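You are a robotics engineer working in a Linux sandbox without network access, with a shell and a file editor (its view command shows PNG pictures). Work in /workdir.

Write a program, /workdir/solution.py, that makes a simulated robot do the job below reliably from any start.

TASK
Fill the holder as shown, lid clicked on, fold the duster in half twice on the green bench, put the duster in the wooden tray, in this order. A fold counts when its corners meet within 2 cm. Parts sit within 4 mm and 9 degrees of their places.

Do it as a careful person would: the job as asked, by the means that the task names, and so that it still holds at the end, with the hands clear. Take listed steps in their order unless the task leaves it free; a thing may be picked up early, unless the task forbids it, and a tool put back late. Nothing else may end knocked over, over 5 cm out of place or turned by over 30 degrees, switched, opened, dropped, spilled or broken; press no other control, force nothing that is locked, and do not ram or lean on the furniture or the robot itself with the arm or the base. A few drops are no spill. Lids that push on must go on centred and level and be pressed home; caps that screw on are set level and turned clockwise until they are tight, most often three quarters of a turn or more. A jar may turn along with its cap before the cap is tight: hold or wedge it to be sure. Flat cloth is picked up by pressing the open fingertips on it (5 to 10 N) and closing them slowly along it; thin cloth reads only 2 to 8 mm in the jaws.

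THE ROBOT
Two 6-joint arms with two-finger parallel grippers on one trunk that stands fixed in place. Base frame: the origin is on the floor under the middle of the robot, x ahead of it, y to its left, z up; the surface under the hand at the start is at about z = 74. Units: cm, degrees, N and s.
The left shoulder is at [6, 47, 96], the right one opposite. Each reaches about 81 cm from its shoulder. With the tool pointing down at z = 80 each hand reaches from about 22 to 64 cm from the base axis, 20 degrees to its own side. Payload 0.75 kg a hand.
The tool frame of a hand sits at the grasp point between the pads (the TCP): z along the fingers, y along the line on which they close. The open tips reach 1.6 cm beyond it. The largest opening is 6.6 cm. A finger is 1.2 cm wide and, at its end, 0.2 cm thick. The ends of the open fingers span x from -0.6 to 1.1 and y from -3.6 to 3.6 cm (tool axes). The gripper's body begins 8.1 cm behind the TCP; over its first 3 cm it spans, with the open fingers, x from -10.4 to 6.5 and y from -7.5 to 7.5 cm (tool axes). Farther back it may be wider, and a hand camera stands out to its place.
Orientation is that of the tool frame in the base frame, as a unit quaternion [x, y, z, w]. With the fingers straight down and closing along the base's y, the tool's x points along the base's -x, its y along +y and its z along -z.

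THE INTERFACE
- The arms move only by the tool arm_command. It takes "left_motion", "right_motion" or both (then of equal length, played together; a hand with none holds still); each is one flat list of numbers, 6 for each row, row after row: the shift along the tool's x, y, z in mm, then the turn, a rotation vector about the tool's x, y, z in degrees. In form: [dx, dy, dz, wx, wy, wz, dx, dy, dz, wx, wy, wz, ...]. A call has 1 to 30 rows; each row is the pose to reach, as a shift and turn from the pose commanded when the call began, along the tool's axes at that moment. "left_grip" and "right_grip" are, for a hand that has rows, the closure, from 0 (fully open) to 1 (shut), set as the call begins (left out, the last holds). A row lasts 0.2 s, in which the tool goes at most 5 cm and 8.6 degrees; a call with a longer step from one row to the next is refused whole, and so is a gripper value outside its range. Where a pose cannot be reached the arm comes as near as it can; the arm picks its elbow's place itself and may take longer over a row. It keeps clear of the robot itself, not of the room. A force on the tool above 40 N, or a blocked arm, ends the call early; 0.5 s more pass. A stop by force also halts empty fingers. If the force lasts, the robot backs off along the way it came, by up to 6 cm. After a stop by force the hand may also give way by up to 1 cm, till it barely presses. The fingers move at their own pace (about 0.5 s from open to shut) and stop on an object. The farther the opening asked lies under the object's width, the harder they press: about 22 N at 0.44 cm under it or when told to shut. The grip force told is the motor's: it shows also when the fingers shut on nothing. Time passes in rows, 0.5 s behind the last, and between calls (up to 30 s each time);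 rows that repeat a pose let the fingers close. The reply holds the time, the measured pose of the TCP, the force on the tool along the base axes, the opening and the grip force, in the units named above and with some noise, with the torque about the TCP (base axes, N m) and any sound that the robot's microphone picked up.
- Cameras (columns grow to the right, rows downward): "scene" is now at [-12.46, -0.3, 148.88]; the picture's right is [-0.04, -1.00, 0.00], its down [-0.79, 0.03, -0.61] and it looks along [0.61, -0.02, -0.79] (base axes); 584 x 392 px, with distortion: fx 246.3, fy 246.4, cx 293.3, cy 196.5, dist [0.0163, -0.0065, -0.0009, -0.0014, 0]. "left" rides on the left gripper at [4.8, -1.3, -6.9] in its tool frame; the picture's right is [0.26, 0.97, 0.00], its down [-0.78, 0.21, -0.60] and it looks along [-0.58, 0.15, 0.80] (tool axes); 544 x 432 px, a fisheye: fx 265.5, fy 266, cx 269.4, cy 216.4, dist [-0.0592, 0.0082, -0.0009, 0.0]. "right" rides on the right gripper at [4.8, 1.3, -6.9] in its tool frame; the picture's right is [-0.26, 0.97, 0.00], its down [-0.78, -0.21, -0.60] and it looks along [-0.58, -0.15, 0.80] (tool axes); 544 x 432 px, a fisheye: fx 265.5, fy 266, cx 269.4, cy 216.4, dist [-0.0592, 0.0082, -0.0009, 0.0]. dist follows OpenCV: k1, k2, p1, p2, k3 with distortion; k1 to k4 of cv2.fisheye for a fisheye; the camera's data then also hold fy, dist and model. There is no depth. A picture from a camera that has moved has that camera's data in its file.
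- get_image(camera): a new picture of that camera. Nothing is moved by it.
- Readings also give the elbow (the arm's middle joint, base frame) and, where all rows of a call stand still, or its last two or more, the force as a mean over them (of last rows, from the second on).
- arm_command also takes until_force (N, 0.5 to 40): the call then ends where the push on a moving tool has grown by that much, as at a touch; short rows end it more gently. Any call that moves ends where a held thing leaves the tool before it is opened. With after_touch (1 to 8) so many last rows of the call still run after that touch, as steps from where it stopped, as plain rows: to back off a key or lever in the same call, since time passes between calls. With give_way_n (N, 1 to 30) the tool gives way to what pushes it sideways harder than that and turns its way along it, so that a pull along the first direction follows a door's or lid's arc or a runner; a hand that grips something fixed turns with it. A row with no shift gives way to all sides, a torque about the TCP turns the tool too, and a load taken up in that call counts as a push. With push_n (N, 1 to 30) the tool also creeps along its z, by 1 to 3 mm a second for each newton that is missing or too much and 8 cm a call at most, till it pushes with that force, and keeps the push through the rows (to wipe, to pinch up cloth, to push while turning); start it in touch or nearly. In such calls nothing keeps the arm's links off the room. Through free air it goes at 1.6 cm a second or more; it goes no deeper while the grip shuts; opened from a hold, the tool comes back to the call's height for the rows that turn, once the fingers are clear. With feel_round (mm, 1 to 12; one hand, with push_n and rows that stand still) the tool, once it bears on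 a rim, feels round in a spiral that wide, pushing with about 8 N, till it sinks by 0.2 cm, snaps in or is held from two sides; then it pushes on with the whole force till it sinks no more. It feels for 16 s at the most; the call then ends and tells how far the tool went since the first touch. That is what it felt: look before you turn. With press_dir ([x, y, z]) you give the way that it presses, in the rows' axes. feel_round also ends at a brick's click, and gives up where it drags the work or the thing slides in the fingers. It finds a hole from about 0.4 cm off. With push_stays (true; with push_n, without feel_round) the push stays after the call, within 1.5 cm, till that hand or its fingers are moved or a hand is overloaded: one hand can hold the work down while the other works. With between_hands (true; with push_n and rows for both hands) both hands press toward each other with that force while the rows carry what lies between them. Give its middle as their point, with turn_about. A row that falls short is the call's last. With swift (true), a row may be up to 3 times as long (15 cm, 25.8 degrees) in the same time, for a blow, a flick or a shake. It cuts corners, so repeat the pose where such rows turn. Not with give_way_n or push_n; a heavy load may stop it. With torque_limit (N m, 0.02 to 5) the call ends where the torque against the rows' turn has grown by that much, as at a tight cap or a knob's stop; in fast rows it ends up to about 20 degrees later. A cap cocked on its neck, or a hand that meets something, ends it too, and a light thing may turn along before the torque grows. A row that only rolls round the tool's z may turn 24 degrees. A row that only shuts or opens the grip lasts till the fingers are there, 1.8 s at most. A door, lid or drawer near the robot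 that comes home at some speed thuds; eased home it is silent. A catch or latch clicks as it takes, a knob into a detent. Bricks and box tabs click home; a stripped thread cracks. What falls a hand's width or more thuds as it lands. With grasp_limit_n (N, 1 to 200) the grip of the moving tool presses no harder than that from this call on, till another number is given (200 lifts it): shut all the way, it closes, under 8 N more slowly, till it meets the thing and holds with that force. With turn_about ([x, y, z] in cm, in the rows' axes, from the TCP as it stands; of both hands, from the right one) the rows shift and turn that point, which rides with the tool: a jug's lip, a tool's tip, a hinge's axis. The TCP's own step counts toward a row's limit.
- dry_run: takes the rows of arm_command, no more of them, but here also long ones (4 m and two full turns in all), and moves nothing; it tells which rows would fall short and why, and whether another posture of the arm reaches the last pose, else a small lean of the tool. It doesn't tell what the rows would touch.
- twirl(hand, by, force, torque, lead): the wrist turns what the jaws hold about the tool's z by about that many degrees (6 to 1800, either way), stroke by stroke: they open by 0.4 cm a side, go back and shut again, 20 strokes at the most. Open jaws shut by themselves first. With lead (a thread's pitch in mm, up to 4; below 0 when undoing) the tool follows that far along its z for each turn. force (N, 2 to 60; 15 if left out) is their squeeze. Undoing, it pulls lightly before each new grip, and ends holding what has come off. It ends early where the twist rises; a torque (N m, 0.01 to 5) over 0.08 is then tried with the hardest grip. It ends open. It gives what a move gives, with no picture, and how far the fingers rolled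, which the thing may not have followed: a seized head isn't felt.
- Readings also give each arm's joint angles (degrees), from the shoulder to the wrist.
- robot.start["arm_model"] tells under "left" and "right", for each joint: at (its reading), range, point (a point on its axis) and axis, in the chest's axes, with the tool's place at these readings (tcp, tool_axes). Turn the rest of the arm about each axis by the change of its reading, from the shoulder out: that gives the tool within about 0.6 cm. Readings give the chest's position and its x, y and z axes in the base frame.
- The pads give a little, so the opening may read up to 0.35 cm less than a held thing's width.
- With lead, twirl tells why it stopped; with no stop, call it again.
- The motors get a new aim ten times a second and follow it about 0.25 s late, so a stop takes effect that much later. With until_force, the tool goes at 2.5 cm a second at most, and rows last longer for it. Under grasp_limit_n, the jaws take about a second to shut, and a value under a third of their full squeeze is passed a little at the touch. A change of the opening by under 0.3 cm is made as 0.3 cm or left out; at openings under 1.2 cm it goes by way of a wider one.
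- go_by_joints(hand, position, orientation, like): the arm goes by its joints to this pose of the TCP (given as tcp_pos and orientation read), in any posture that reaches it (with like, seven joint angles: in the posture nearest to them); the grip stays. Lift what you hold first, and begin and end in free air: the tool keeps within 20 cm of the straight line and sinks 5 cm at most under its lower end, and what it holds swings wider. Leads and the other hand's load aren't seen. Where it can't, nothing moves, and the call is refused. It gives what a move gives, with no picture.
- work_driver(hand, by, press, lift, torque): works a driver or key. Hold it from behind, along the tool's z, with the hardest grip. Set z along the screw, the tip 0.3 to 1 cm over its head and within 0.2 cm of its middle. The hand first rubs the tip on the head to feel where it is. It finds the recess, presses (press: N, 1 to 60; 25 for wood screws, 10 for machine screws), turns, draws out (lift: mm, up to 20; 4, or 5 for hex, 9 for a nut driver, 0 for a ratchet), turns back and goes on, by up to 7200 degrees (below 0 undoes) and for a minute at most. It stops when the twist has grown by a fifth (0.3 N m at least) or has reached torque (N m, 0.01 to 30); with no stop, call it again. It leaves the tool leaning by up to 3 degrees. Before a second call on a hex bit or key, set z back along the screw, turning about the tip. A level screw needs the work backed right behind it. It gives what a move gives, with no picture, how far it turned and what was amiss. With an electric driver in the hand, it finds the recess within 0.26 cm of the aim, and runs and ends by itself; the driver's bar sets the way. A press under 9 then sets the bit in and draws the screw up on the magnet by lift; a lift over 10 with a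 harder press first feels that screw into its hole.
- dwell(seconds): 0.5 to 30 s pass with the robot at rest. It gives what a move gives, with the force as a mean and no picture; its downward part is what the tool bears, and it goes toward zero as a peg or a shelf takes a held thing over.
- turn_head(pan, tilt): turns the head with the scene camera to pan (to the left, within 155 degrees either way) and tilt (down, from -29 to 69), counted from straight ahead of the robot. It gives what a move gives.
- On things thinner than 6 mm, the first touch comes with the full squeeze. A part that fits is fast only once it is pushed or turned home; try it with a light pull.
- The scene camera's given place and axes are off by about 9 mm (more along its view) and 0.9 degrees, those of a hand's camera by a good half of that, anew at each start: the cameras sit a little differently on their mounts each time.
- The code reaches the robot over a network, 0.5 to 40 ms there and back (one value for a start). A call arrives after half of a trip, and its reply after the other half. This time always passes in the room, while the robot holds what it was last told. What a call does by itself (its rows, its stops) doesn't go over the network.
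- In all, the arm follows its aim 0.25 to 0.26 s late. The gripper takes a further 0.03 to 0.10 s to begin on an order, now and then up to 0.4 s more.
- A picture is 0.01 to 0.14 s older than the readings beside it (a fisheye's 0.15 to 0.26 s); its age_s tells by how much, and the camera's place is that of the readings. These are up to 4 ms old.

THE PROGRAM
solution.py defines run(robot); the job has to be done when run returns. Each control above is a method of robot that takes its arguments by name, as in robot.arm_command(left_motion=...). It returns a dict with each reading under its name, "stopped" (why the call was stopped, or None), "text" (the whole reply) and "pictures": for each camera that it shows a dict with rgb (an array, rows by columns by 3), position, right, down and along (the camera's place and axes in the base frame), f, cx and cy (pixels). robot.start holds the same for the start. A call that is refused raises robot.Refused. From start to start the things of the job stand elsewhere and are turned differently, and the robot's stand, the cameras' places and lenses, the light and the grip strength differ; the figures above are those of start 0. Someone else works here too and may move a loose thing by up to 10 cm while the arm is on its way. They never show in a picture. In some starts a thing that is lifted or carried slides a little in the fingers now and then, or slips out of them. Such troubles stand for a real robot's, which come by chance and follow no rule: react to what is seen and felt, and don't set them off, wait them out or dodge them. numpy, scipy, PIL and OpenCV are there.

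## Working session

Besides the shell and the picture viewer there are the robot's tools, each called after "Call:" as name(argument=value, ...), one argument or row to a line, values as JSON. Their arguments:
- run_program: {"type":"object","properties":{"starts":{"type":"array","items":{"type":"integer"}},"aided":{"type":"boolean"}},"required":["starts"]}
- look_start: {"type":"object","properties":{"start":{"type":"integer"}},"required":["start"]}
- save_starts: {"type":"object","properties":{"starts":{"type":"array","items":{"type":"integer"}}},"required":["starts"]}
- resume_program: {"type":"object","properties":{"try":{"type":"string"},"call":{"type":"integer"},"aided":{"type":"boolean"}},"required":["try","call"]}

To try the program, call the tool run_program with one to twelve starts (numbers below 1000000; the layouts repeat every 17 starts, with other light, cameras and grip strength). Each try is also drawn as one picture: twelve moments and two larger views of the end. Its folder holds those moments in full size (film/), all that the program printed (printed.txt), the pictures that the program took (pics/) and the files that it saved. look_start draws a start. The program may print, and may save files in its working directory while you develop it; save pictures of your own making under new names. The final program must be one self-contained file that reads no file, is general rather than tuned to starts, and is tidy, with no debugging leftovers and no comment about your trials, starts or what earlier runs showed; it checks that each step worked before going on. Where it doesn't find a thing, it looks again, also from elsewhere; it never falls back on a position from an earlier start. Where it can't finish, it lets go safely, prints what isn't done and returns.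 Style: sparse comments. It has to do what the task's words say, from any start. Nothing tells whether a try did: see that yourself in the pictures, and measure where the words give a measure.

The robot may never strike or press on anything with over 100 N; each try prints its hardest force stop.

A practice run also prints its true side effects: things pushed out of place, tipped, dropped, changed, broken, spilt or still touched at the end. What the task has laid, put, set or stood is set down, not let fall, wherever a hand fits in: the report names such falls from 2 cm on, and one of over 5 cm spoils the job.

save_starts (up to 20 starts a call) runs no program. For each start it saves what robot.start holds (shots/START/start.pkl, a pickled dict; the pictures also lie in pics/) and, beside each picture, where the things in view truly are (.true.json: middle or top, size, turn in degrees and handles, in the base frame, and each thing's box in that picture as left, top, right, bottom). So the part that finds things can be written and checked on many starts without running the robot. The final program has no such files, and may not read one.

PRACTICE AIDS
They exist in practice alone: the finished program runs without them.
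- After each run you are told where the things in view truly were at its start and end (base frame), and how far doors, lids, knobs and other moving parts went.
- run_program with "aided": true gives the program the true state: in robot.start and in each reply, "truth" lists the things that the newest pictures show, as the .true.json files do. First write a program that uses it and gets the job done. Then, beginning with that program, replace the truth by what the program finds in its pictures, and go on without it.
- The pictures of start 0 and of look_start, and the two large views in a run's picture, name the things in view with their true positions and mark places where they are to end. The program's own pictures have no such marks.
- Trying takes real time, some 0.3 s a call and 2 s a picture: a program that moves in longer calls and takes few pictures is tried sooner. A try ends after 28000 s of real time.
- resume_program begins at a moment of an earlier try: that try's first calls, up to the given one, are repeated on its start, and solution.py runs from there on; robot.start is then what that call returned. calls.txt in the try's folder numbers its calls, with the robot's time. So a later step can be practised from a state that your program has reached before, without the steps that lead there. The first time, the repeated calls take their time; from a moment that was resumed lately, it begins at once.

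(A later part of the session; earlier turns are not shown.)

```bash
cd /workdir && cat src/cloth.py src/fill.py src/main.py src/dev.py src/t_all.py src/t_fold.py
```

```text
# ---------------------------------------------------------------- the duster

FINGERTIP = np.array([0.3, 0.0, TIP])
HEEL = np.array([0.78, 0.0, TIP])
STIFFNESS = 700.0
YELLOWNESS = np.float32([-0.6, 1, 0])


class Outline:
    """The duster's border as one view shows it, taken as lying at the height z."""

    def __init__(self, view, others, z=BENCH + 0.15):
        spacing = 0.125 if view.arm else 0.25
        xs, ys = np.arange(12, 90, spacing), np.arange(-76, 42, spacing)
        grid = np.dstack([*np.meshgrid(xs, ys), np.full((len(ys), len(xs)), z)])
        pixels = view.project(grid)
        seen = sample(view.free & (1 - covered(view, others)), pixels, cv2.INTER_NEAREST)
        yellow = seen * sample(view.tones @ YELLOWNESS, pixels)
        sure = (yellow > 0.27) & (sample(view.likeness("yellow"), pixels) > 0.5)
        mask = (yellow > 0.15) | (yellow > 0.07) & (sample(view.likeness("sheen"), pixels) > 0.5)
        mask = cv2.morphologyEx(mask.astype(np.uint8), cv2.MORPH_OPEN, np.ones((3, 3), np.uint8))
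        count, labels = cv2.connectedComponents(mask)
        votes = np.bincount(labels[sure & (mask > 0)], minlength=count)
        if votes.max() * spacing ** 2 < 15:
            raise Setback("the duster is not to be seen")
        mask = (votes > (0.05 if view.arm else 0.99) * votes.max())[labels].astype(np.uint8)
        contours = cv2.findContours(mask, cv2.RETR_EXTERNAL, cv2.CHAIN_APPROX_NONE)[0]
        columns, rows = np.vstack(contours)[:, 0].T
        self.points = grid[rows, columns] * (1, 1, 0) + BENCH * UP
        self.clear = cv2.erode(seen, np.ones((7, 7), np.uint8))[rows, columns] > 0
        self.area = sum(cv2.contourArea(contour) for contour in contours) * spacing ** 2
        centre, _, angle = cv2.minAreaRect(self.points[:, :2].astype(np.float32))
        local = standing(*centre, wrap(angle, 90)).inverse()(self.points)
        # Near left, near right, far right, far left.
        self.corners = self.points[[np.argmax(local @ (x, y, 0)) for x, y in ((-1, 1), (-1, -1), (1, -1), (1, 1))]]

    def box(self):
        """The corners, squared up along the far edge; that is a fold line, and straight."""
        a, b = self.corners[2:]
        frame = standing(*(a + b)[:2] / 2, heading(b - a) - 90)
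        xs, ys, _ = frame.inverse()(self.points).T
        near = (np.abs(xs) < 2) & (np.abs(ys) < 0.35 * np.linalg.norm(b - a))
        frame = frame @ Pose(R=turn([0, 0, -np.degrees(np.polyfit(ys[near], xs[near], 1)[0])]))
        xs, ys, _ = frame.inverse()(self.corners).T
        return frame(np.c_[(xs + xs[[1, 0, 3, 2]]) / 2, (ys + ys[::-1]) / 2, np.zeros(4)])

    def lies_within(self, other):
        """Whether all that shows of the duster lies inside the other outline."""
        hull = cv2.convexHull(other.points[:, :2].astype(np.float32))
        return np.mean([cv2.pointPolygonTest(hull, (x, y), True) < -1.0 for x, y, _ in self.points[::3]]) < 0.03

    def crossing(self, origin, way, width=1.5):
        """Where a ray from a point inside leaves the border for good; None where that is hidden."""
        rays = self.points - origin
        along = rays @ way
        near = (np.abs(np.cross(rays, way)[:, 2]) < width) & (along > 0)
        if near.any():
            near &= self.clear & (along > along[near].max() - 1.5)
        return origin + way * np.median(along[near]) if near.sum() > 3 else None


def layer_edges(view, frame, places):
    """How far along the frame's x the lower and the upper layer begin, at these places along its y."""
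    step = 0.05
    xs, ys = np.arange(-1.5, 3.5, step), np.arange(-4, 4.01, 0.1)
    pixels = view.project(frame(np.dstack([*np.meshgrid(xs, ys), np.full((len(ys), len(xs)), 0.1)])))
    yellow = sample(view.tones @ YELLOWNESS, pixels)
    lower = xs[np.argmax(yellow > 0.5 * np.median(yellow[:, -20:]), 1)]
    lower = np.polyval(np.polyfit(ys, lower, 4), ys)
    # The upper layer's edge shows as a thin dark line.
    light = np.log(sample(view.lens["rgb"][..., :2].astype(np.float32).sum(2), pixels) + 20)
    dark = np.minimum(np.roll(light, 4, 1), np.roll(light, -4, 1)) - light
    dark[(xs < lower[:, None] + 0.3) | (xs > xs[-5])] = 0
    lines = [x + slope * ys for x in xs[20:-15] for slope in np.arange(-0.14, 0.15, 0.02)]
    scores = [dark[np.arange(len(ys)), np.clip(np.searchsorted(xs, line), 0, len(xs) - 1)].mean() for line in lines]
    upper = lines[np.argmax(scores)] if max(scores) > 0.022 else lower
    return np.interp(places, ys, lower), np.interp(places, ys, upper)


def bench_edge(view):
    """How far ahead the bench begins."""
    xs, ys = np.arange(12, 45, 0.25), np.arange(-20, 16)
    green = sample(view.likeness("green yellow"), view.project(np.dstack([*np.meshgrid(xs, ys), np.full((len(ys), len(xs)), BENCH)])))
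    return xs[np.argmax(np.cumsum((0.5 - green).mean(0)))]


def fingertips(spot, R):
    return Pose(spot - R @ FINGERTIP, R)


# ---------------------------------------------------------------- filling the holder

FLOOR = 1.0
LID_SEAT = 3.2
CONTACT = np.array([0.3, 0.0, TIP - 0.4])
# How high above its foot each part is gripped, and the opening that this reads.
GRIPS = {"tin": (3.1, 5.1), "lid": (0.8, 5.6), "bottle": (4.8, 3.5), "brush": (7.3, 2.15),
         "pale stick": (5.4, 1.5), "dark stick": (5.4, 1.5)}
LEANS = [0] + [sign * angle for angle in (12, 22, 30, 38, 45, 52, 60, 70, 90) for sign in (1, -1)]
OVERVIEW = [(-8, 0, 26, 0, -20), (-10, 12, 22, -20, -10), (-20, 0, 20, 0, 0), (-10, -12, 22, 20, -10)]


def opening(part, releasing=False):
    return min(OPEN, GRIPS[part.name][1] + (0.7 if releasing and part.symmetry else 1.8))


def grasp(part, pose, axes):
    """The tool pose that grips the part at pose, with the tool's axes given in the part's frame."""
    raised = max(0.0, 1.05 - part.radius) if is_lying(pose) else 0.0
    return (pose @ Pose(GRIPS[part.name][0] * UP - axes @ CONTACT, axes)).shifted(raised * UP)


def backed_off(part, tool, share=1.0):
    """The tool drawn back from its grip till it is clear of the part."""
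    return tool.shifted(-share * (part.height - GRIPS[part.name][0] + 2.5) * tool.R[:, 2])


def holding(part, pose, rise):
    """The tool pose that holds the part at rise above pose."""
    return pose.shifted(rise * UP) @ part.held.inverse()


class Filler:
    def __init__(self, cell):
        self.cell, self.rig, self.arm = cell, cell.rig, cell.rig.left
        self.tin, self.lid = cell.parts[:2]
        self.loose = list(cell.parts)
        self.views = []

    def seat(self, part, holder, entering=False):
        """The part's place; a stick enters tipped a little, which keeps the fingers off the brush."""
        if part is self.lid:
            return holder @ self.cell.holder.pose.inverse() @ self.tin.pose.shifted(LID_SEAT * UP)
        x, y, _ = Holder.sockets[part.name]
        return holder @ Pose([x, y, FLOOR], turn([3.0 if entering and part.symmetry else 0, 0, 0]))

    # ------------------------------------------------------------ planning

    def best_axes(self, part, pose, width, lean, liked):
        """The room left and the tool's axes in the part's frame, for the best grip at pose with this lean."""
        points, choices = hand_points(width), [(-9, -9, 0)]
        beneath = self.tin if part is self.lid and self.tin not in self.loose and pose.p[2] > BENCH + 3 else None
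        for yaw in range(0, 360, 90 if part.symmetry else 10):
            tool = grasp(part, pose, downward(yaw, lean))
            clear = backed_off(part, tool)
            if abs(tool.R[2, 1]) > (0.25 if part.symmetry else 0.09) or tool.R[2, 2] > -0.3:
                continue
            if all(self.arm.posture(step, easy=True) is not None for step in (tool, tool.shifted(4 * UP), clear.at_height(HEADROOM))):
                way = [tool, tool.shifted(3.5 * UP)] + line(tool, clear, 1.3) + line(clear, clear.at_height(HEADROOM), 2.0)
                room = min(self.cell.clearance(way, points, part, beneath), 4 * (tool(points)[:, 2].min() - BENCH) + 0.3)
                choices.append((min(room, 1.2) - abs(wrap(heading(tool.R[:, 1]) - 90 - liked)) / 300, room, yaw))
        _, room, yaw = max(choices)
        return room, downward(yaw, lean)

    def plan(self, part, start, goal):
        """The tool's axes for the grip and the part's spin at the goal, leaning no more than need be."""
        best, choice = 0.1, None
        for lean in LEANS:
            room, taking = self.best_axes(part, start, opening(part), lean, 40)
            if room > best:
                spare, leaving = self.best_axes(part, goal, opening(part, True), lean, heading(self.cell.holder.pose.R[:, 1]))
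                if min(room, spare + 0.4) > best:
                    best, choice = min(room, spare + 0.4), (taking, Pose(R=leaving @ taking.T))
                    print("  plan", lean, spare, room, heading(-(start.R @ taking)[:, 0]), heading(-leaving[:, 0]))
            if best > 0.55:
                break
        return choice

    def free_spots(self, part):
        """Places on the bare bench, well inside the arm's reach, the roomiest first."""
        spots = lattice((26, 60), self.cell.holder.pose.p[1] + np.array([-20, 25]), [BENCH], 2.0)
        spots = spots[np.abs(np.linalg.norm((spots - self.arm.shoulder)[:, :2], axis=1) - 43) < 9]
        around = spots[:, None] + 5 * ring(12)[0]
        green = np.max([sample(view.likeness("green"), view.project(around)) for view in self.views], 0).mean(1)
        room = np.min([body.depth_outside(body.pose.inverse()(spots + UP)) for body in self.cell.bodies(part)], 0)
        merit = np.minimum(room, 14) - 30 * (1 - green)
        for _ in range(3):
            if merit.max() > 3:
                spot = spots[merit.argmax()]
                merit[np.linalg.norm(spots - spot, axis=1) < 8] = 0
                yield spot

    def staging(self, part, seat):
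        """A pose on the bench that the part can be brought to, and seated from, and the plan to bring it there."""
        spots = list(self.free_spots(part))
        goals = [Pose(spot) for spot in spots]
        if is_lying(part.pose):
            goals += [lying(part, spot, heading(self.arm.shoulder - spot) + yaw) for yaw in (0, 45, -45, 90, -90) for spot in spots]
        for goal in goals:
            plan = self.plan(part, part.pose, goal)
            if plan and (any(self.plan(part, goal, Pose(spot)) for spot in spots) if is_lying(goal) else self.plan(part, goal, seat)):
                return goal, plan
        raise Setback(f"there is no room for the hand at the {part.name}")

    # ------------------------------------------------------------ seeing

    def find_parts(self, views):
        self.views = views
        for part in self.loose:
            part.pose = None
        for part in self.loose:
            self.cell.locate(part, views)

    def overview(self):
        return [self.cell.vantage(self.arm, self.cell.holder.pose.p + row[:3], *row[3:]) for row in OVERVIEW]

    def holder_in(self, view):
        """Where the holder is as this view has it."""
        cell, known = self.cell, self.cell.holder.pose
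        fit = Fit(cell.holder, [view], known, [0.3] * 6, (6, 4, 2.5, 2), cell.bodies(cell.holder, cell.leaflet),
                  known.inverse()(view.pose.p))
        return fit.pose if fit.support > 0.5 else known

    def measure(self, part):
        """Takes a picture, and from it how the part lies in the fingers if that has changed."""
        view = self.cell.look(self.arm)
        known, grip = view.tool @ part.held, part.held.inverse()(CONTACT)
        support = Fit(part, [view], known, [1e-3] * 6, (2,)).support
        if support < 0.75 * part.support:
            spread = [0.3] * 3 + [5] * 3
            fit = best_fit(Fit(part, [view], known, spread, reaches, pivot=grip) for reaches in ((8, 5, 3, 2, 2), (4, 3, 2, 2)))
            print("    refit", support, fit.support, fit.expected)
            if fit.support > max(support + 0.15, 0.5) or part.support > 1:
                part.held, part.support = view.tool.inverse() @ fit.pose, fit.support
        part.pose = view.tool @ part.held
        print("  measure %.2f" % support, "held", part.held.p, (part.pose.R[:2, 2] * 57.3), DEV(self, part))
        return view

    def sits(self, part, views):
        """Whether the views show the part in its place; if so, that is taken as its pose."""
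        cell = self.cell
        seat = self.seat(part, self.holder_in(views[0]) if len(views) == 1 else cell.holder.pose)
        spread = [0.3, 0.3, 0.5, 3, 3, 4 if part.symmetry else 0.01]
        others = cell.bodies(part, cell.leaflet)
        fit = best_fit(Fit(part, views, seat, spread, reaches, others) for reaches in ((8, 5, 3, 2, 2), (3, 2, 2)))
        miss = fit.pose.p - seat.p
        print("  seated", part.name, fit.support, miss, fit.pose.R[:2, 2] * 57.3, DEV(self, part))
        if fit.support < 0.45 or np.abs(miss).max() > 0.6 or fit.pose.R[2, 2] < 0.99:
            return False
        part.pose = self.seat(part, cell.holder.pose).shifted(np.clip(miss, -0.12, 0.12) * (1, 1, 0))
        return True

    # ------------------------------------------------------------ handling

    def check_hold(self, part, reply=None):
        part.last_seen = (self.arm.pose @ part.held).p
        if abs(self.arm.width - GRIPS[part.name][1]) > 0.35 or reply and reply["stopped"]:
            raise Setback(f"the {part.name} is not held as it should be")

    def let_go(self, part):
        arm = self.arm
        self.rig.grip(arm, max(opening(part, True), min(arm.width + 0.7, OPEN)))
        for goal in (backed_off(part, arm.pose), arm.pose.shifted(6 * UP + 2 * unit(arm.shoulder - arm.pose.p))):
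            if arm.posture(goal, arm.q) is not None:
                return self.rig.go(arm, goal, step=1.5)

    def pick(self, part, axes, wary):
        cell, arm, rig = self.cell, self.arm, self.rig
        rig.grip(arm, opening(part))
        cell.travel(arm, backed_off(part, grasp(part, part.pose, axes)).at_height(HEADROOM))
        for share in (0.85, 0.0, 0.0):
            view = cell.look(arm)
            others = [other for other in self.loose if other is not part and other.pose]
            part.pose = cell.refine(part, [view], part.pose)[1]
            if part.pose is None or wary and cell.missing(others, view):
                raise Setback("the parts no longer stand where they stood")
            goal = backed_off(part, grasp(part, part.pose, axes), share)
            if rig.go(arm, goal, within=0.15, step=1.5, until_force=12)["stopped"]:
                raise Setback(f"the hand met something on its way to the {part.name}")
        rig.grip(arm, 0, grasp_limit_n=20)
        part.held, part.support = arm.pose.inverse() @ part.pose, np.inf
        print("  width", arm.width, "held", part.held.p)
        self.check_hold(part)
        self.check_hold(part, rig.go(arm, arm.pose.shifted(1.5 * UP), step=1.0))
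        self.measure(part)

    def lower(self, part, pose):
        """Lowers the part toward pose till it touches, and tells how far above it that is."""
        # The lid is only laid on here; it is pressed home with the fingertips.
        rise = 0.2 if part is self.lid and pose.p[2] > BENCH + 3 else -0.4
        self.rig.go(self.arm, holding(part, pose, rise), step=0.15, until_force=6)
        self.check_hold(part)
        return (self.arm.pose @ part.held).p[2] - pose.p[2]

    def set_down(self, part, pose):
        self.check_hold(part, self.cell.travel(self.arm, holding(part, pose, 2.0), part, 0))
        self.measure(part)
        self.check_hold(part, self.rig.go(self.arm, holding(part, pose, 1.0), within=0.2))
        self.lower(part, pose)
        self.let_go(part)

    def insert(self, part, spin):
        cell, arm, rig = self.cell, self.arm, self.rig
        depth = self.tin.height - LID_SEAT if part is self.lid else Holder.height - FLOOR

        def see_seat():
            return self.seat(part, self.holder_in(self.measure(part)), True) @ spin

        self.check_hold(part, cell.travel(arm, holding(part, self.seat(part, cell.holder.pose, True) @ spin, depth + 2.0), part, 0))
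        for attempt in range(4):
            seat = see_seat()
            for tries in range(8):
                self.check_hold(part, rig.go(arm, holding(part, seat, depth + 0.45)))
                seat = see_seat()
                miss = part.pose.p - seat.p
                print("    off", miss)
                if np.hypot(*miss[:2]) < 0.1 + 0.015 * tries and miss[2] < depth + 0.75:
                    break
            if self.lower(part, seat) > 0.45:
                rig.push(arm, 6, 5, feel_round=4)
                print("  felt", (arm.pose @ part.held).p - seat.p, arm.force)
            if see_seat().p[2] + 0.45 > part.pose.p[2]:
                return self.let_go(part)
            rig.go(arm, arm.pose.shifted(1.2 * UP))
        raise Setback(f"the {part.name} does not go in")

    def press_lid(self):
        arm, rig = self.arm, self.rig
        R = arm.pose.R
        touch = Pose(self.lid.pose.p + self.lid.height * UP - R @ (CONTACT[0], 0, TIP), R)
        rig.grip(arm, 0)
        rig.go(arm, touch.shifted(1.2 * UP), within=0.2)
        early, rig.heard = rig.heard, ""
        rig.go(arm, touch.shifted(-0.6 * UP), step=0.15, until_force=6)
        for force in (14, 22, 30):
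            rig.push(arm, force, 10)
            print("  pushed", force, arm.force, arm.pose.p - touch.p, DEV(self, self.lid))
            if "snap" in rig.heard:
                break
        rig.go(arm, touch.shifted(3.0 * UP), step=1.0)
        if "snap" not in early + rig.heard:
            raise Setback("the lid has not clicked on")

    def install(self, part, wary):
        if part.pose is None:
            raise Setback(f"the {part.name} is not to be seen")
        seat = self.seat(part, self.cell.holder.pose, True)
        plan = None if is_lying(part.pose) else self.plan(part, part.pose, seat)
        if not plan:
            goal, (axes, spin) = self.staging(part, seat)
            print("  staging", goal.p, goal.R[:, 2])
            self.pick(part, axes, wary)
            self.set_down(part, goal @ spin)
            raise Setback(f"the {part.name} has to be taken anew")
        self.pick(part, plan[0], wary)
        self.rig.heard = ""
        self.insert(part, plan[1])
        if not self.sits(part, [self.cell.look(self.arm)]):
            raise Setback(f"the {part.name} is not in its place")
        if part is self.lid:
            self.press_lid()

    def fill(self, views):
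        cell, arm = self.cell, self.arm
        self.find_parts(views)
        setbacks = 0
        while self.loose:
            part = self.loose[0]
            print(part.name, "#", cell.robot.n)
            try:
                self.install(part, setbacks == 0)
                self.loose.remove(part)
                setbacks = 0
            except Setback as setback:
                print("  SETBACK", setback, "#", cell.robot.n, arm.width)
                setbacks += 1
                if setbacks > 7:
                    raise
                if arm.pose.p[2] < HEADROOM - 1:
                    self.let_go(part)
                self.rig.grip(arm, OPEN)
                part.pose = None
                self.find_parts(self.overview())
        views = self.overview()
        for part in cell.parts:
            self.sits(part, views)


# ---------------------------------------------------------------- the job

# Where a hand looks from: x, y and z from the landmark, yaw and lean.
RIGHT_AT_TRAY = [(-4, 0, 26, 0, -10), (-4, 10, 22, -40, 0), (-4, -10, 22, 40, 0), (0, 4, 20, -90, 0), (-16, 0, 16, 0, 15), (-4, 18, 16, -80, 20)]
RIGHT_AT_HOLDER = [(-8, -24, 16, 80, 25), (-16, -20, 18, 50, 25)]
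LEFT_AT_HOLDER = OVERVIEW + [(-2, -4, 17, 80, 0), (-4, 4, 17, -60, 0)]
LEFT_AT_TRAY = [(-8, 30, 18, -80, 25)]


def prepare(cell):
    rig = cell.rig
    cell.take_stock()
    cell.calibrate(rig.right, (cell.tray, RIGHT_AT_TRAY), (cell.holder, RIGHT_AT_HOLDER))
    cell.park(rig.right)
    return cell.calibrate(rig.left, (cell.holder, LEFT_AT_HOLDER), (cell.tray, LEFT_AT_TRAY))[:len(LEFT_AT_HOLDER)]


# ---- development only
import pickle, time
STATE = ''
np.set_printoptions(precision=2, suppress=True, linewidth=200)


class Spy:
    def __init__(self, robot):
        self._r = robot; self.start = robot.start; self.Refused = robot.Refused
        self.state = None; self.log = []; self.truth = {}; self.n = 0; self.note(robot.start)

    def note(self, r):
        for t in r.get("truth") or []:
            self.truth[t["name"] + ("_top" if "top" in t else "")] = t

    def __getattr__(self, name):
        def f(**kw):
            r = getattr(self._r, name)(**kw); self.n += 1
            self.note(r)
            self.log.append((name, kw, {k: v for k, v in r.items() if k != "text"}))
            extra = {k: v for k, v in r.items() if v is not None and not k.startswith(("stops so far", "stopped in", "left_", "right_", "chest", "head", "left j", "right j")) and k not in ("t", "text", "truth", "pictures", "taken")}
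            if extra: print("   #%d" % self.n, str(extra).replace("the force on the tool changed by as much as was asked", "touch").split("; the commanded")[0].replace("{'stopped': ", ""), extra.get("heard", ""))
            return r
        return f

    def save(self):
        pickle.dump(dict(start=self.start, log=self.log, state=self.state), open("log.pkl", "wb"))


import builtins
def print(*a, **k):
    with open("debug.txt", "a") as f: builtins.print(*[round(float(x), 2) if isinstance(x, (float, np.floating)) else x for x in a], file=f)
    if a and str(a[0]).startswith(("TROUBLE", "Not done", "Done")): builtins.print(*a)


NAMES = {'tin': 'polish tin', 'lid': 'red lid', 'bottle': 'lemon oil bottle', 'brush': 'round wax brush', 'pale stick': 'pale filler stick', 'dark stick': 'dark filler stick'}


def DEV(f, part):
    T = f.cell.robot.truth
    if NAMES[part.name] not in T or "green bench_top" not in T: return "#%d" % f.cell.robot.n
    t = T[NAMES[part.name]]; b = T["green bench_top"]["top"]
    x, y, _ = Holder.sockets.get(part.name, Holder.sockets["tin"])
    return "#%d true %s tilt %s" % (f.cell.robot.n, np.array(t["centre"]) - [b[0] - 10 + x, b[1] + 34 + y, 74 + part.height / 2], t.get("tilt"))


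def dump_state(cell, name="state.pkl"):
    P = lambda p: None if p is None else (p.p, p.R)
    r = cell.rig.call("dwell", seconds=0.5)
    pickle.dump(dict(start=cell.robot.state["start"] if cell.robot.state else cell.robot.start, t=r["t"], key=r["left_tcp_pos"] + r["right_tcp_pos"], n=cell.robot.n, x=cell.survey.x,
                     arms=[(a.offsets, P(a.eye), a.lag) for a in cell.rig.arms],
                     bodies=[P(b.pose) for b in (cell.holder, cell.tray, cell.leaflet, *cell.parts)]), open(name, "wb"))
    print("state", name, cell.robot.n)


def load_state(spy, S=None):
    import glob
    now = spy.start
    if S is None and STATE: S = pickle.load(open("/workdir/states/%s.pkl" % STATE, "rb"))
    if S is None:
        all = [pickle.load(open(f, "rb")) for f in glob.glob("/workdir/states/*.pkl")]
        S = min(all, key=lambda S: abs(S["t"] - now["t"]) + np.abs(np.array(S["key"]) - (now["left_tcp_pos"] + now["right_tcp_pos"])).sum())
    spy.start = S["start"]; spy.state = S
    cell = Cell(spy)
    cell.survey = Survey(cell.rig.arms); cell.survey.x = S["x"]
    for a, (o, e, lag) in zip(cell.rig.arms, S["arms"]):
        a.offsets, a.eye, a.lag = o, Pose(*e), lag
        a.read(now)
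    for b, p in zip((cell.holder, cell.tray, cell.leaflet, *cell.parts), S["bodies"]):
        b.pose = p and Pose(*p)
    spy.start = now
    return cell


def SNAP(f, tag, cams):
    spy = f.cell.robot
    if "duster" not in spy.truth: return print(spy.n, tag, 'w', f.left.width, f.right.width)
    if not tag.startswith("outline"):
        for c in cams or ("scene",): spy.get_image(camera=c)
    d = spy.truth["duster"]; C = np.array(d["own_corners"]); D = np.linalg.norm(C[:, None] - C, axis=2); Q = C - C[3]
    S = lambda v: ' '.join('%.1f' % a for a in v).replace('-0.0', '0').replace('0.0', '0')
    w = ('w', f.left.width, f.right.width) if tag[:3] in 'pin han gri' else ()
    if D.max() > 20:
        return print(spy.n, tag, 'c3', S(C[3][:2]), 'c0', S(Q[0, :2]), 'c1-2', S((C[1] - C[2])[:2]), 'c2', S(Q[2, :2]), *w)
    if tag != 'hanging': Q = Q @ turn([0, 0, 0 if C[3, 1] > -8 else heading(C.mean(0) - d['centre']) - 135])
    print(spy.n, tag, 'c3', S(C[3][:2]), 'x', S(Q[:3, 0]), 'y', S(Q[:3, 1]), *(('z', S(Q[:3, 2])) if np.abs(Q[:, 2]).max() > 0.45 else ()), 'ALL %.1f' % D.max(), *w)


def DESC(hands):
    return [(round(heading(-t.R[:, 0])), round(np.degrees(np.arcsin(-t.R[2, 0])))) for t in hands.values()]


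def run(robot):
    spy = Spy(robot); t0 = time.time()
    try:
        cell = Cell(spy)
        views = prepare(cell)
        try: Filler(cell).fill(views)
        except Trouble as e: print("TROUBLE", e)
        cell.park(cell.rig.left)
        dump_state(cell, 'filled.pkl'); print('time', time.time() - t0)
        f = Folder(cell)
        f.fold_first(); dump_state(cell, 'f1.pkl')
        f.fold_second(); dump_state(cell, 'f2.pkl')
        f.stow()
    except Trouble as e:
        print("TROUBLE", e)
    finally:
        print('time', time.time() - t0)
        spy.save()


def run(robot):
    spy = Spy(robot); t0 = time.time()
    try:
        cell = Cell(spy)
        views = prepare(cell)
        cell.park(cell.rig.left)
        dump_state(cell, 'filled.pkl')
        f = Folder(cell)
        f.fold_twice(); dump_state(cell, 'f2.pkl')
        f.stow()
    except Trouble as e:
        print("TROUBLE", e)
    finally:
        print('time', time.time() - t0)
        spy.save()
```

Call:
run_program(
  starts=[4,8,9,14,2,3],
  aided=true,
)

```text
start 4: the program ran to its end; ended at 265 s after 119 calls; force stops 0; side effects: none; picture: runs/068_start4/film.png
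truly, at the start (base frame, cm): polish tin middle [45.1, 20.2, 76.1], turned 174.0 degrees; lemon oil bottle middle [28.2, 36.7, 78.7], turned 114.0 degrees; round wax brush middle [55.0, 48.4, 79.6], turned 48.0 degrees; pale filler stick middle [42.3, 38.7, 77.1], turned -110.0 degrees; dark filler stick middle [47.3, 27.7, 77.1], turned 65.0 degrees; red lid middle [36.2, 23.6, 74.6], turned 104.0 degrees; duster middle [43.7, -6.0, 74.0], its own corners [[26.7, 12.4, 74.1], [25.7, -22.0, 74.1], [59.9, -23.5, 74.1], [60.7, 10.7, 74.1]], 100% lying open; green bench top [65.0, -3.0, 74.0], turned -90.0 degrees; wooden tray top [55.1, -39.1, 74.5], turned -94.0 degrees
truly, at the end (base frame, cm): polish tin middle [45.1, 20.2, 76.1], turned 174.0 degrees; lemon oil bottle middle [28.2, 36.7, 78.7], turned 114.0 degrees; round wax brush middle [55.0, 48.4, 79.6], turned 48.0 degrees; pale filler stick middle [42.3, 38.7, 77.1], turned -110.0 degrees; dark filler stick middle [47.3, 27.7, 77.1], turned 65.0 degrees; red lid middle [36.2, 23.6, 74.6], turned 104.0 degrees; duster middle [53.9, -39.1, 74.9], its own corners [[45.8, -29.0, 74.6], [48.5, -31.2, 74.9], [45.3, -32.0, 74.7], [45.7, -30.2, 74.7]], 27% lying open; green bench top [65.0, -3.0, 74.0], turned -90.0 degrees; wooden tray top [55.2, -39.1, 74.5], turned -94.0 degrees; wooden tray middle [55.2, -39.1, 75.5], turned -94.0 degrees

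start 8: the program ran to its end; ended at 259 s after 120 calls; force stops 0; side effects: none; picture: runs/068_start8/film.png
truly, at the start (base frame, cm): polish tin middle [40.7, 20.7, 76.1], turned -104.0 degrees; lemon oil bottle middle [41.3, 39.5, 78.7], turned -97.0 degrees; round wax brush middle [49.6, 29.5, 79.6], turned 103.0 degrees; pale filler stick middle [37.8, 32.3, 77.1], turned 117.0 degrees; dark filler stick middle [56.9, 46.0, 77.1], turned -82.0 degrees; red lid middle [29.5, 40.2, 74.6], turned 76.0 degrees; duster middle [47.6, -4.9, 74.0], its own corners [[30.5, 13.4, 74.1], [29.7, -20.9, 74.1], [63.8, -22.4, 74.1], [64.6, 11.8, 74.1]], 100% lying open; green bench top [65.0, -3.0, 74.0], turned -90.0 degrees; wooden tray top [55.9, -43.3, 74.5], turned -63.0 degrees
truly, at the end (base frame, cm): polish tin middle [40.7, 20.7, 76.1], turned -104.0 degrees; lemon oil bottle middle [41.3, 39.5, 78.7], turned -97.0 degrees; round wax brush middle [49.6, 29.5, 79.6], turned 103.0 degrees; pale filler stick middle [37.8, 32.3, 77.1], turned 117.0 degrees; dark filler stick middle [56.9, 46.0, 77.1], turned -82.0 degrees; red lid middle [29.5, 40.2, 74.6], turned 76.0 degrees; duster middle [56.6, -42.3, 74.9], its own corners [[62.1, -30.8, 74.6], [60.9, -33.0, 74.9], [60.3, -31.9, 74.8], [60.9, -31.2, 74.7]], 26% lying open; green bench top [65.0, -3.0, 74.0], turned -90.0 degrees; wooden tray top [55.9, -43.3, 74.5], turned -63.0 degrees; wooden tray middle [55.9, -43.3, 75.5], turned -63.0 degrees

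start 9: the program ran to its end; ended at 262 s after 116 calls; force stops 0; side effects: none; picture: runs/068_start9/film.png
truly, at the start (base frame, cm): polish tin middle [40.1, 29.4, 76.1], turned 36.0 degrees; lemon oil bottle middle [41.5, 17.8, 78.7], turned 180.0 degrees; round wax brush middle [41.0, 39.8, 79.6], turned -85.0 degrees; pale filler stick middle [32.5, 30.5, 77.1], turned -55.0 degrees; dark filler stick middle [47.7, 43.1, 77.1], turned 42.0 degrees; red lid middle [41.7, 47.8, 74.6], turned 80.0 degrees; duster middle [44.3, -3.4, 74.0], its own corners [[25.5, 13.2, 74.1], [28.0, -21.1, 74.1], [62.2, -19.3, 74.1], [59.7, 15.0, 74.1]], 100% lying open; green bench top [65.0, -3.0, 74.0], turned -90.0 degrees; wooden tray top [55.9, -44.2, 74.5], turned -75.0 degrees
truly, at the end (base frame, cm): polish tin middle [40.1, 29.4, 76.1], turned 36.0 degrees; lemon oil bottle middle [41.5, 17.8, 78.7], turned 180.0 degrees; round wax brush middle [41.0, 39.8, 79.6], turned -85.0 degrees; pale filler stick middle [32.5, 30.5, 77.1], turned -55.0 degrees; dark filler stick middle [47.7, 43.1, 77.1], turned 42.0 degrees; red lid middle [41.7, 47.8, 74.6], turned 80.0 degrees; duster middle [56.8, -43.6, 75.0], its own corners [[64.0, -32.5, 74.6], [63.1, -37.1, 74.9], [62.3, -33.8, 74.8], [62.4, -33.2, 74.7]], 27% lying open; green bench top [65.0, -3.0, 74.0], turned -90.0 degrees; wooden tray top [55.9, -44.2, 74.5], turned -75.0 degrees; wooden tray middle [55.9, -44.2, 75.5], turned -75.0 degrees

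start 14: the program ran to its end; ended at 256 s after 120 calls; force stops 0; side effects: none; picture: runs/068_start14/film.png
truly, at the start (base frame, cm): polish tin middle [42.9, 17.9, 76.1], turned -173.0 degrees; lemon oil bottle middle [39.8, 43.7, 78.7], turned 147.0 degrees; round wax brush middle [44.9, 34.7, 79.6], turned -68.0 degrees; pale filler stick middle [45.1, 24.0, 77.1], turned -115.0 degrees; dark filler stick middle [28.2, 32.2, 77.1], turned -125.0 degrees; red lid middle [37.4, 34.0, 74.6], turned -174.0 degrees; duster middle [47.0, -3.1, 74.0], its own corners [[29.7, 14.9, 74.1], [29.4, -19.5, 74.1], [63.5, -20.3, 74.1], [63.8, 14.0, 74.1]], 100% lying open; green bench top [65.0, -3.0, 74.0], turned -90.0 degrees; wooden tray top [44.2, -36.3, 74.5], turned -78.0 degrees
truly, at the end (base frame, cm): polish tin middle [42.9, 17.9, 76.1], turned -173.0 degrees; lemon oil bottle middle [39.8, 43.7, 78.7], turned 147.0 degrees; round wax brush middle [44.9, 34.7, 79.6], turned -68.0 degrees; pale filler stick middle [45.1, 24.0, 77.1], turned -115.0 degrees; dark filler stick middle [28.2, 32.2, 77.1], turned -125.0 degrees; red lid middle [37.4, 34.0, 74.6], turned -174.0 degrees; duster middle [44.5, -35.3, 75.2], its own corners [[50.6, -24.4, 74.6], [48.3, -27.1, 74.9], [48.6, -25.0, 74.7], [49.4, -24.9, 74.7]], 25% lying open; green bench top [65.0, -3.0, 74.0], turned -90.0 degrees; wooden tray top [44.2, -36.3, 74.5], turned -78.0 degrees; wooden tray middle [44.2, -36.3, 75.5], turned -78.0 degrees

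start 2: the program ran to its end; ended at 330 s after 149 calls; force stops 0; side effects: none; picture: runs/068_start2/film.png
truly, at the start (base frame, cm): polish tin middle [53.2, 21.0, 76.1], turned 99.0 degrees; lemon oil bottle middle [38.3, 22.6, 78.7], turned 89.0 degrees; round wax brush middle [40.6, 45.1, 79.6], turned -74.0 degrees; pale filler stick middle [47.9, 21.5, 77.1], turned 169.0 degrees; dark filler stick middle [48.9, 38.5, 77.1], turned 12.0 degrees; red lid middle [37.9, 31.0, 74.6], turned 60.0 degrees; duster middle [56.7, -9.5, 74.0], its own corners [[38.9, 8.1, 74.1], [39.5, -26.3, 74.1], [73.6, -26.3, 74.1], [73.1, 8.0, 74.1]], 100% lying open; green bench top [70.0, -8.0, 74.0], turned -90.0 degrees; wooden tray top [47.2, -46.2, 74.5], turned -80.0 degrees
truly, at the end (base frame, cm): polish tin middle [53.2, 21.0, 76.1], turned 99.0 degrees; lemon oil bottle middle [38.3, 22.6, 78.7], turned 89.0 degrees; round wax brush middle [40.6, 45.1, 79.6], turned -74.0 degrees; pale filler stick middle [47.9, 21.5, 77.1], turned 169.0 degrees; dark filler stick middle [48.9, 38.5, 77.1], turned 12.0 degrees; red lid middle [37.9, 31.0, 74.6], turned 60.0 degrees; duster middle [47.5, -44.3, 74.9], its own corners [[55.6, -34.8, 74.6], [54.4, -36.4, 74.9], [54.1, -35.1, 74.8], [54.4, -34.9, 74.7]], 27% lying open; green bench top [70.0, -8.0, 74.0], turned -90.0 degrees; wooden tray top [47.2, -46.2, 74.5], turned -80.0 degrees; wooden tray middle [47.2, -46.2, 75.5], turned -80.0 degrees

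start 3: the program ran to its end; ended at 256 s after 121 calls; force stops 0; side effects: none; picture: runs/068_start3/film.png
truly, at the start (base frame, cm): polish tin middle [36.4, 29.0, 76.1], turned -5.0 degrees; lemon oil bottle middle [26.7, 48.6, 78.7], turned 24.0 degrees; round wax brush middle [24.7, 40.5, 79.6], turned -137.0 degrees; pale filler stick middle [30.2, 33.5, 77.1], turned -83.0 degrees; dark filler stick middle [39.6, 57.8, 77.1], turned -53.0 degrees; red lid middle [27.3, 26.4, 74.6], turned 106.0 degrees; duster middle [39.9, 1.3, 74.0], its own corners [[20.8, 17.4, 74.1], [24.1, -16.8, 74.1], [58.1, -14.1, 74.1], [54.8, 20.0, 74.1]], 100% lying open; green bench top [60.0, 2.0, 74.0], turned -90.0 degrees; wooden tray middle [47.4, -35.8, 75.5], turned -75.0 degrees
truly, at the end (base frame, cm): polish tin middle [36.4, 29.0, 76.1], turned -5.0 degrees; lemon oil bottle middle [26.7, 48.6, 78.7], turned 24.0 degrees; round wax brush middle [24.7, 40.5, 79.6], turned -137.0 degrees; pale filler stick middle [30.2, 33.5, 77.1], turned -83.0 degrees; dark filler stick middle [39.6, 57.8, 77.1], turned -53.0 degrees; red lid middle [27.3, 26.4, 74.6], turned 106.0 degrees; duster middle [47.8, -35.8, 75.0], its own corners [[54.9, -26.3, 74.6], [54.1, -26.4, 74.9], [53.2, -25.4, 74.7], [53.5, -26.2, 74.7]], 26% lying open; green bench top [60.0, 2.0, 74.0], turned -90.0 degrees; wooden tray top [47.4, -35.8, 74.5], turned -75.0 degrees; wooden tray middle [47.4, -35.8, 75.5], turned -75.0 degrees
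```

```bash
cd /workdir && for s in 4 8 9 14 2 3; do echo "== $s"; sed -n '/state filled/,$p' runs/068_start$s/debug.txt | grep -v "^   #" | cut -c1-170; done
```

```text
== 4
state filled.pkl 39
41 outline area 1178 ext 34.3 33.5 c3 60.7 10.7 c0 -34.0 1.7 c1-2 -34.2 1.5 c2 -0.8 -34.2
plan [0. 0. 0.] [29.5 -5.5 74. ] [(-92, 0), (88, 0)]
  rim [44.08 10.91] ends 2 0.02
  rim [ 43.07 -23.04] ends 2 0.17
   bear 0 [-0.09  0.14  0.22] tilt -0.08 F [ 0.8  -0.02  7.12]
   bear 0 [ 0.05 -0.08  0.12] tilt -0.06 F [0.44 0.1  8.45]
56 pinched c3 58.6 10.9 c0 -29.9 1.4 c1-2 -30 1.3 c2 -0.7 -34.3 w 0.73 0.32
60 hanging c3 21.4 11.7 c0 -0.2 0.8 c1-2 -0.6 0.6 c2 0.3 -34.1 w 0.22 0.22
68 outline area 612 ext 17.7 33.9 c3 29.6 11.8 c0 -0.6 0.6 c1-2 -0.2 0.6 c2 -0.7 -34.4
plan [0. 0. 0.] [29. -5. 74.] [(0, 15), (0, 0)]
  rim [28.5  -4.99] ends 2 0.99
  rim [45.75 -5.08] ends 2 0.64
  band [0.22 0.12] [1.24 1.52]
   bear 0 [-0.04 -0.09  0.4 ] tilt -0.08 F [-1.22  0.78  8.83]
   bear 0 [-0.07  0.01  0.36] tilt -0.04 F [-1.74 -0.79  8.86]
86 pinched c3 29.1 9.9 c0 -0.4 0.6 c1-2 0.2 0.4 c2 -0.9 -30.1 w 0.3 0.22
  lifted 0.0
91 hanging c3 22.4 3.1 x 0.2 -4.3 -1.7 y 0.4 -1.3 -2.2 z 0.4 1.7 -0.2 ALL 5.0 w 0.27 0.22
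99 outline area 306 ext 16.5 16.3 c3 28.2 2.5 x 0.8 0.8 -0.4 y 1.3 -0.5 -1.1 ALL 2.7
state f2.pkl 100
inside 40.56 (12.5, 12.5)
tow [37.25 -5.25 74.  ] [ 6.01 -2.    0.  ] [(90, 0)] -4.07
109 gripped c3 27.9 2.2 x 0.8 2.1 -0.3 y 1.3 -0.6 -1.5 ALL 3.0 w 3.27 0.68
112 towed c3 45.8 -30.2 x 0 2.8 -0.3 y 1.2 -0.9 -1.8 ALL 3.5
119 outline area 336 ext 18.5 15.3 c3 45.7 -30.2 x 0 2.9 -0.3 y 1.2 -0.8 -1.8 ALL 3.5
inside 9.63 (12.5, 12.5)
time 367.09
== 8
state filled.pkl 39
41 outline area 1201 ext 34.7 33.5 c3 64.6 11.8 c0 -34.1 1.6 c1-2 -34.1 1.5 c2 -0.8 -34.2
plan [0. 0. 0.] [29.5 -5.5 74. ] [(-91, 0), (89, 0)]
  rim [48.04 12.51] ends 2 0.61
  rim [ 47.18 -21.75] ends 2 0.64
   bear 0 [-0.02  0.09  0.15] tilt -0.14 F [-1.92  1.87  8.87]
   bear 0 [-0.08 -0.    0.06] tilt -0.07 F [-1.28  0.02  9.55]
58 pinched c3 62.3 12.0 c0 -29.6 1.4 c1-2 -30.1 1.3 c2 -0.5 -34.3 w 0.23 0.26
62 hanging c3 20.8 11.4 c0 -0.1 0.9 c1-2 -0.7 0.6 c2 0.5 -33.9 w 0.23 0.23
70 outline area 619 ext 17.3 34.3 c3 29.4 11.5 c0 -0.5 0.8 c1-2 -0.2 0.6 c2 -0.4 -34.2
plan [0. 0. 0.] [29.01 -5.   74.  ] [(1, 15), (1, 0)]
  rim [28.53 -4.81] ends 2 0.11
  rim [45.63 -5.19] ends 2 1.22
  band [0.22 0.2 ] [1.14 1.44]
   bear 0 [0.03 0.06 0.1 ] tilt 0.07 F [-1.2   2.46  8.12]
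   bear 0 [-0.15 -0.09 -0.01] tilt -0.09 F [-0.84 -0.84  6.84]
86 pinched c3 29.0 9.7 c0 -0.2 0.7 c1-2 -0.1 0.6 c2 -0.6 -30.3 w 0.26 0.2
  lifted 0.0
91 hanging c3 21.5 2.5 x 1.8 -3.6 -2.0 y 0.6 -1.2 -1.5 z 0.7 1.5 -0.1 ALL 5.7 w 0.26 0.17
101 outline area 331 ext 18.2 15.9 c3 28.1 1.8 x 0.7 0.6 -0.5 y 0.9 0.6 0.5 ALL 1.3
state f2.pkl 102
inside 53.32 (12.5, 12.5)
tow [37.44 -5.19 74.  ] [ 5.8 -2.   0. ] [(93, 0)] -62.46
110 gripped c3 28.6 1.3 x 0.4 1.6 0.3 y 1.1 0.1 0 ALL 1.6 w 3.37 0.23
113 towed c3 60.9 -31.2 x 0.1 1.8 0.4 y 1.3 -0.7 -0.8 ALL 2.6
120 outline area 312 ext 16.3 16.0 c3 60.9 -31.2 x 0.1 1.7 0.4 y 1.3 -0.7 -0.8 ALL 2.5
inside 10.55 (12.5, 12.5)
time 341.53
== 9
state filled.pkl 39
41 outline area 1192 ext 34.6 33.7 c3 59.7 15.0 c0 -34.2 -1.8 c1-2 -34.2 -1.8 c2 2.5 -34.3
plan [0. 0. 0.] [29.5 -5.5 74. ] [(-85, 0), (95, 0)]
  rim [42.91 13.45] ends 2 0.47
  rim [ 45.46 -20.62] ends 2 0.45
   bear 0 [0.1  0.14 0.12] tilt 0.09 F [ 0.56 -0.16  7.81]
   bear 0 [ 0.02 -0.06  0.06] tilt 0.03 F [1.12 0.59 6.41]
55 pinched c3 57.5 14.7 c0 -29.9 -1.4 c1-2 -29.7 -1.5 c2 2.4 -34.2 w 0.55 0.22
59 hanging c3 20.8 11.7 c0 -0.1 0.9 c1-2 -1.1 0.8 c2 0.7 -34.1 w 0.2 0.2
67 outline area 615 ext 17.5 34.0 c3 29.8 11.9 c0 -0.5 0.7 c1-2 -0.4 0.7 c2 -0.6 -34.4
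plan [0. 0. 0.] [29.26 -5.   74.  ] [(1, 15), (1, 0)]
  rim [28.47 -5.25] ends 2 0.09
  rim [45.88 -4.82] ends 2 0.9
  band [0.17 0.13] [1.15 1.45]
   bear 0 [ 0.1  -0.02  0.16] tilt 0.09 F [-1.21  0.29 10.34]
   bear 0 [0.11 0.12 0.13] tilt 0.13 F [0.99 0.54 9.73]
83 pinched c3 28.8 9.9 c0 -0.7 0.5 c1-2 0 0.4 c2 0.1 -30.1 w 0.29 0.2
  lifted 0.0
88 hanging c3 21.3 3.7 x 0.6 -1.5 -1.9 y 0.5 0.4 0.5 z 0.2 3.0 0.1 ALL 3.5 w 0.26 0.18
96 outline area 308 ext 16.9 15.9 c3 28.6 3.4 x 0.5 3.0 0 y 1.1 0.8 0.8 ALL 3.1
state f2.pkl 97
inside 53.95 (12.5, 12.5)
tow [37.12 -4.75 74.  ] [ 6.04 -2.    0.  ] [(84, 0)] -75.03
106 gripped c3 29.1 3.1 x 0.3 4.0 0.5 y 1.2 -0.2 -0.1 ALL 4.0 w 3.26 0.22
109 towed c3 62.4 -33.2 x -0.4 4.1 0.5 y 1.7 -0.1 -0.3 ALL 4.8
116 outline area 316 ext 16.4 16.7 c3 62.4 -33.2 x -0.4 4.0 0.6 y 1.7 -0.1 -0.2 ALL 4.7
inside 10.97 (12.5, 12.5)
time 371.29
== 14
state filled.pkl 40
42 outline area 1200 ext 34.7 33.8 c3 63.8 14.0 c0 -34.1 0.9 c1-2 -34.1 0.8 c2 -0.3 -34.3
plan [0. 0. 0.] [29.5 -4.  74. ] [(-91, 0), (89, 0)]
  rim [47.12 13.13] ends 2 0.48
  rim [ 46.36 -21.27] ends 2 0.47
   bear 1 [0.03 0.12 0.2 ] tilt 0.07 F [-0.09  0.07 10.92]
   bear 0 [ 0.01 -0.11  0.05] tilt -0.1 F [ 0.5  -0.07  7.48]
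58 pinched c3 61.6 14.0 c0 -29.8 0.9 c1-2 -30 0.8 c2 -0.1 -34.3 w 0.21 0.21
62 hanging c3 20.7 14.0 c0 -0.1 0.8 c1-2 -0.3 0.7 c2 0.7 -34.2 w 0.21 0.21
70 outline area 624 ext 17.4 34.1 c3 29.3 14.0 c0 -0.4 0.6 c1-2 -0.3 0.6 c2 0 -34.4
plan [0. 0. 0.] [29. -5. 74.] [(1, 15), (1, 0)]
  rim [28.14 -3.59] ends 2 0.02
  rim [45.5  -3.95] ends 2 0.61
  band [0.26 0.13] [1.15 1.46]
   bear 1 [0.03 0.1  0.2 ] tilt 0.03 F [0.34 0.79 5.77]
   bear 0 [ 0.   -0.03  0.17] tilt -0.2 F [-2.25 -2.73  9.9 ]
88 pinched c3 28.9 12.1 c0 -0.1 0.6 c1-2 -0.1 0.9 c2 0.2 -30.5 w 0.65 0.27
  lifted 0.0
93 hanging c3 21.9 3.2 x 0.2 -2.7 -1.7 y 0.3 -1.0 -1.0 z 0.2 0.6 -0.1 ALL 3.2 w 0.23 0.21
101 outline area 322 ext 17.5 16.6 c3 28.5 2.7 x 0.3 0 -0.3 y 1.1 0.1 0.1 ALL 1.2
state f2.pkl 102
inside 42.25 (12.5, 12.5)
tow [36.88 -5.88 74.  ] [ 6.41 -2.    0.  ] [(86, 0)] -79.06
111 gripped c3 29.0 2.1 x 0.1 1.6 -0.2 y 1.2 -0.8 -0.2 ALL 2.5 w 3.33 0.23
113 towed c3 49.4 -24.9 x -0.1 1.7 -0.2 y 1.3 -1.9 -0.8 ALL 3.6
120 outline area 285 ext 15.4 16.6 c3 49.4 -24.9 x -0.1 1.7 -0.2 y 1.3 -1.8 -0.8 ALL 3.6
inside 9.6 (12.5, 12.5)
time 355.67
== 2
state filled.pkl 40
42 outline area 1169 ext 34.1 33.6 c3 73.1 8.0 c0 -34.2 0.1 c1-2 -34.1 0 c2 0.5 -34.3
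plan [-3.  0.  0.] [32.5 -8.5 74. ] [(-89, 18), (91, 0)]
   bear 3 [0.07 0.16 0.19] tilt 0.02 F [ 0.51 -0.3   3.99]
   bear 0 [ 0.03 -0.11  0.09] tilt 0.02 F [ 0.59 -0.1   3.13]
69 outline area 1166 ext 34.5 33.3 c3 69.0 8.7 c0 -34.2 -0.5 c1-2 -34.2 -0.6 c2 1.2 -34.3
plan [0. 0. 0.] [32.5 -8.5 74. ] [(-88, 18), (92, 0)]
  rim [52.4   7.87] ends 2 0.34
  rim [ 53.57 -26.37] ends 2 0.18
   bear 1 [0.08 0.04 0.37] tilt 0.03 F [ 0.67 -0.13  7.02]
   bear 0 [0.03 0.04 0.13] tilt -0.09 F [0.38 0.09 6.54]
85 pinched c3 66.7 8.6 c0 -29.7 -0.5 c1-2 -29.7 -0.5 c2 1.5 -34.3 w 0.2 0.17
89 hanging c3 25.4 8.1 c0 -0.1 1.5 c1-2 -0.7 0.5 c2 0.5 -33.1 w 0.2 0.17
97 outline area 598 ext 17.3 34.1 c3 32.3 8.6 c0 -0.5 1.0 c1-2 -0.3 0.5 c2 -0.1 -33.9
plan [0. 0. 0.] [32.02 -5.   74.  ] [(2, 25), (2, 0)]
  rim [31.61 -8.11] ends 2 0.15
  rim [48.75 -7.87] ends 2 0.55
  band [0.11 0.18] [1.06 1.35]
   bear 0 [0.14 0.02 0.2 ] tilt 0.21 F [-0.81  1.95  6.52]
   bear 0 [ 0.06 -0.09  0.09] tilt -0.06 F [1.33 0.57 7.7 ]
113 pinched c3 32.0 6.9 c0 -0.4 0.7 c1-2 -0.1 0.4 c2 -0.1 -30.3 w 0.22 0.2
  lifted 0.0
118 hanging c3 26.7 2.9 x 0.1 -2.5 -2.5 y 0.2 -0.5 -0.3 z 0 0.5 -0.1 ALL 2.7 w 0.24 0.18
126 outline area 306 ext 17.0 16.4 c3 31.1 2.1 x 0.2 0.3 0 y 0.7 0.6 0.5 ALL 0.7
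state f2.pkl 127
inside 50.95 (12.5, 12.5)
tow [39.75 -5.81 74.  ] [ 6.05 -2.    0.  ] [(88, 0)] -79.85
139 gripped c3 31.3 2.0 x 0.1 0.9 0 y 0.8 0.5 0.4 ALL 1.0 w 3.33 0.27
142 towed c3 54.4 -35.0 x -0.1 1.4 0.2 y 1.2 -0.2 -0.4 ALL 2.0
149 outline area 316 ext 16.7 17.0 c3 54.4 -34.9 x 0 1.5 0.2 y 1.2 -0.2 -0.3 ALL 2.0
inside 10.24 (12.5, 12.5)
time 402.09
== 3
state filled.pkl 40
42 outline area 1178 ext 33.7 33.6 c3 54.8 20 c0 -34.0 -2.6 c1-2 -34.0 -2.7 c2 3.3 -34.1
plan [0. 0. 0.] [28. -4. 74.] [(-86, 0), (94, 0)]
  rim [38.2  18.18] ends 2 0.51
  rim [ 41.43 -15.79] ends 2 0.33
   bear 0 [-0.08 -0.    0.13] tilt -0.12 F [ 0.47 -0.63  9.64]
   bear 0 [-0.01 -0.14  0.08] tilt -0.03 F [-0.01 -0.11  6.59]
56 pinched c3 52.7 19.9 c0 -29.8 -2.3 c1-2 -29.9 -2.3 c2 3.4 -34.2 w 0.52 0.2
59 hanging c3 21.1 13.2 c0 -0.2 0.7 c1-2 -0.6 0.7 c2 0.4 -34.3 w 0.18 0.2
67 outline area 616 ext 17.4 34.1 c3 27.7 13.4 c0 -0.6 0.7 c1-2 -0.3 0.7 c2 -0.8 -34.4
plan [0. 0. 0.] [27.25 -5.   74.  ] [(0, 15), (0, 0)]
  rim [26.37 -3.58] ends 2 1.44
  rim [43.5 -3.9] ends 2 0.06
  band [0.17 0.07] [0. 0.]
   bear 0 [-0.03  0.15  0.31] tilt -0.12 F [ 0.02 -0.22  9.05]
   bear 1 [0.03 0.01 0.12] tilt 0.09 F [-1.37 -1.85  8.32]
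87 pinched c3 27.2 11.6 c0 -0.6 0.4 c1-2 -0.1 0.6 c2 -0.7 -30.5 w 0.24 0.18
  lifted 0.07
92 hanging c3 21.1 2.5 x 0 -1.6 -1.0 y 0.3 -0.2 -0.6 z 0.2 0.7 -0.1 ALL 1.8 w 0.22 0.18
100 outline area 326 ext 17.4 16.3 c3 26.2 1.8 x 0.7 0.2 -0.6 y 1.0 0.7 0 ALL 1.6
state f2.pkl 101
inside 42.2 (12.5, 12.5)
tow [34.94 -6.   74.  ] [ 5.69 -2.    0.  ] [(91, 0)] -75.06
111 gripped c3 27.7 1.2 x 0.5 0.4 -0.7 y 1.1 0.5 0 ALL 1.6 w 3.32 0.32
114 towed c3 53.5 -26.2 x 0.4 0.3 -0.9 y 1.4 0.5 -0.2 ALL 2.0
121 outline area 283 ext 15.4 15.5 c3 53.5 -26.2 x 0.4 0.3 -0.8 y 1.3 0.5 -0.1 ALL 1.9
inside 9.32 (12.5, 12.5)
time 345.14
```

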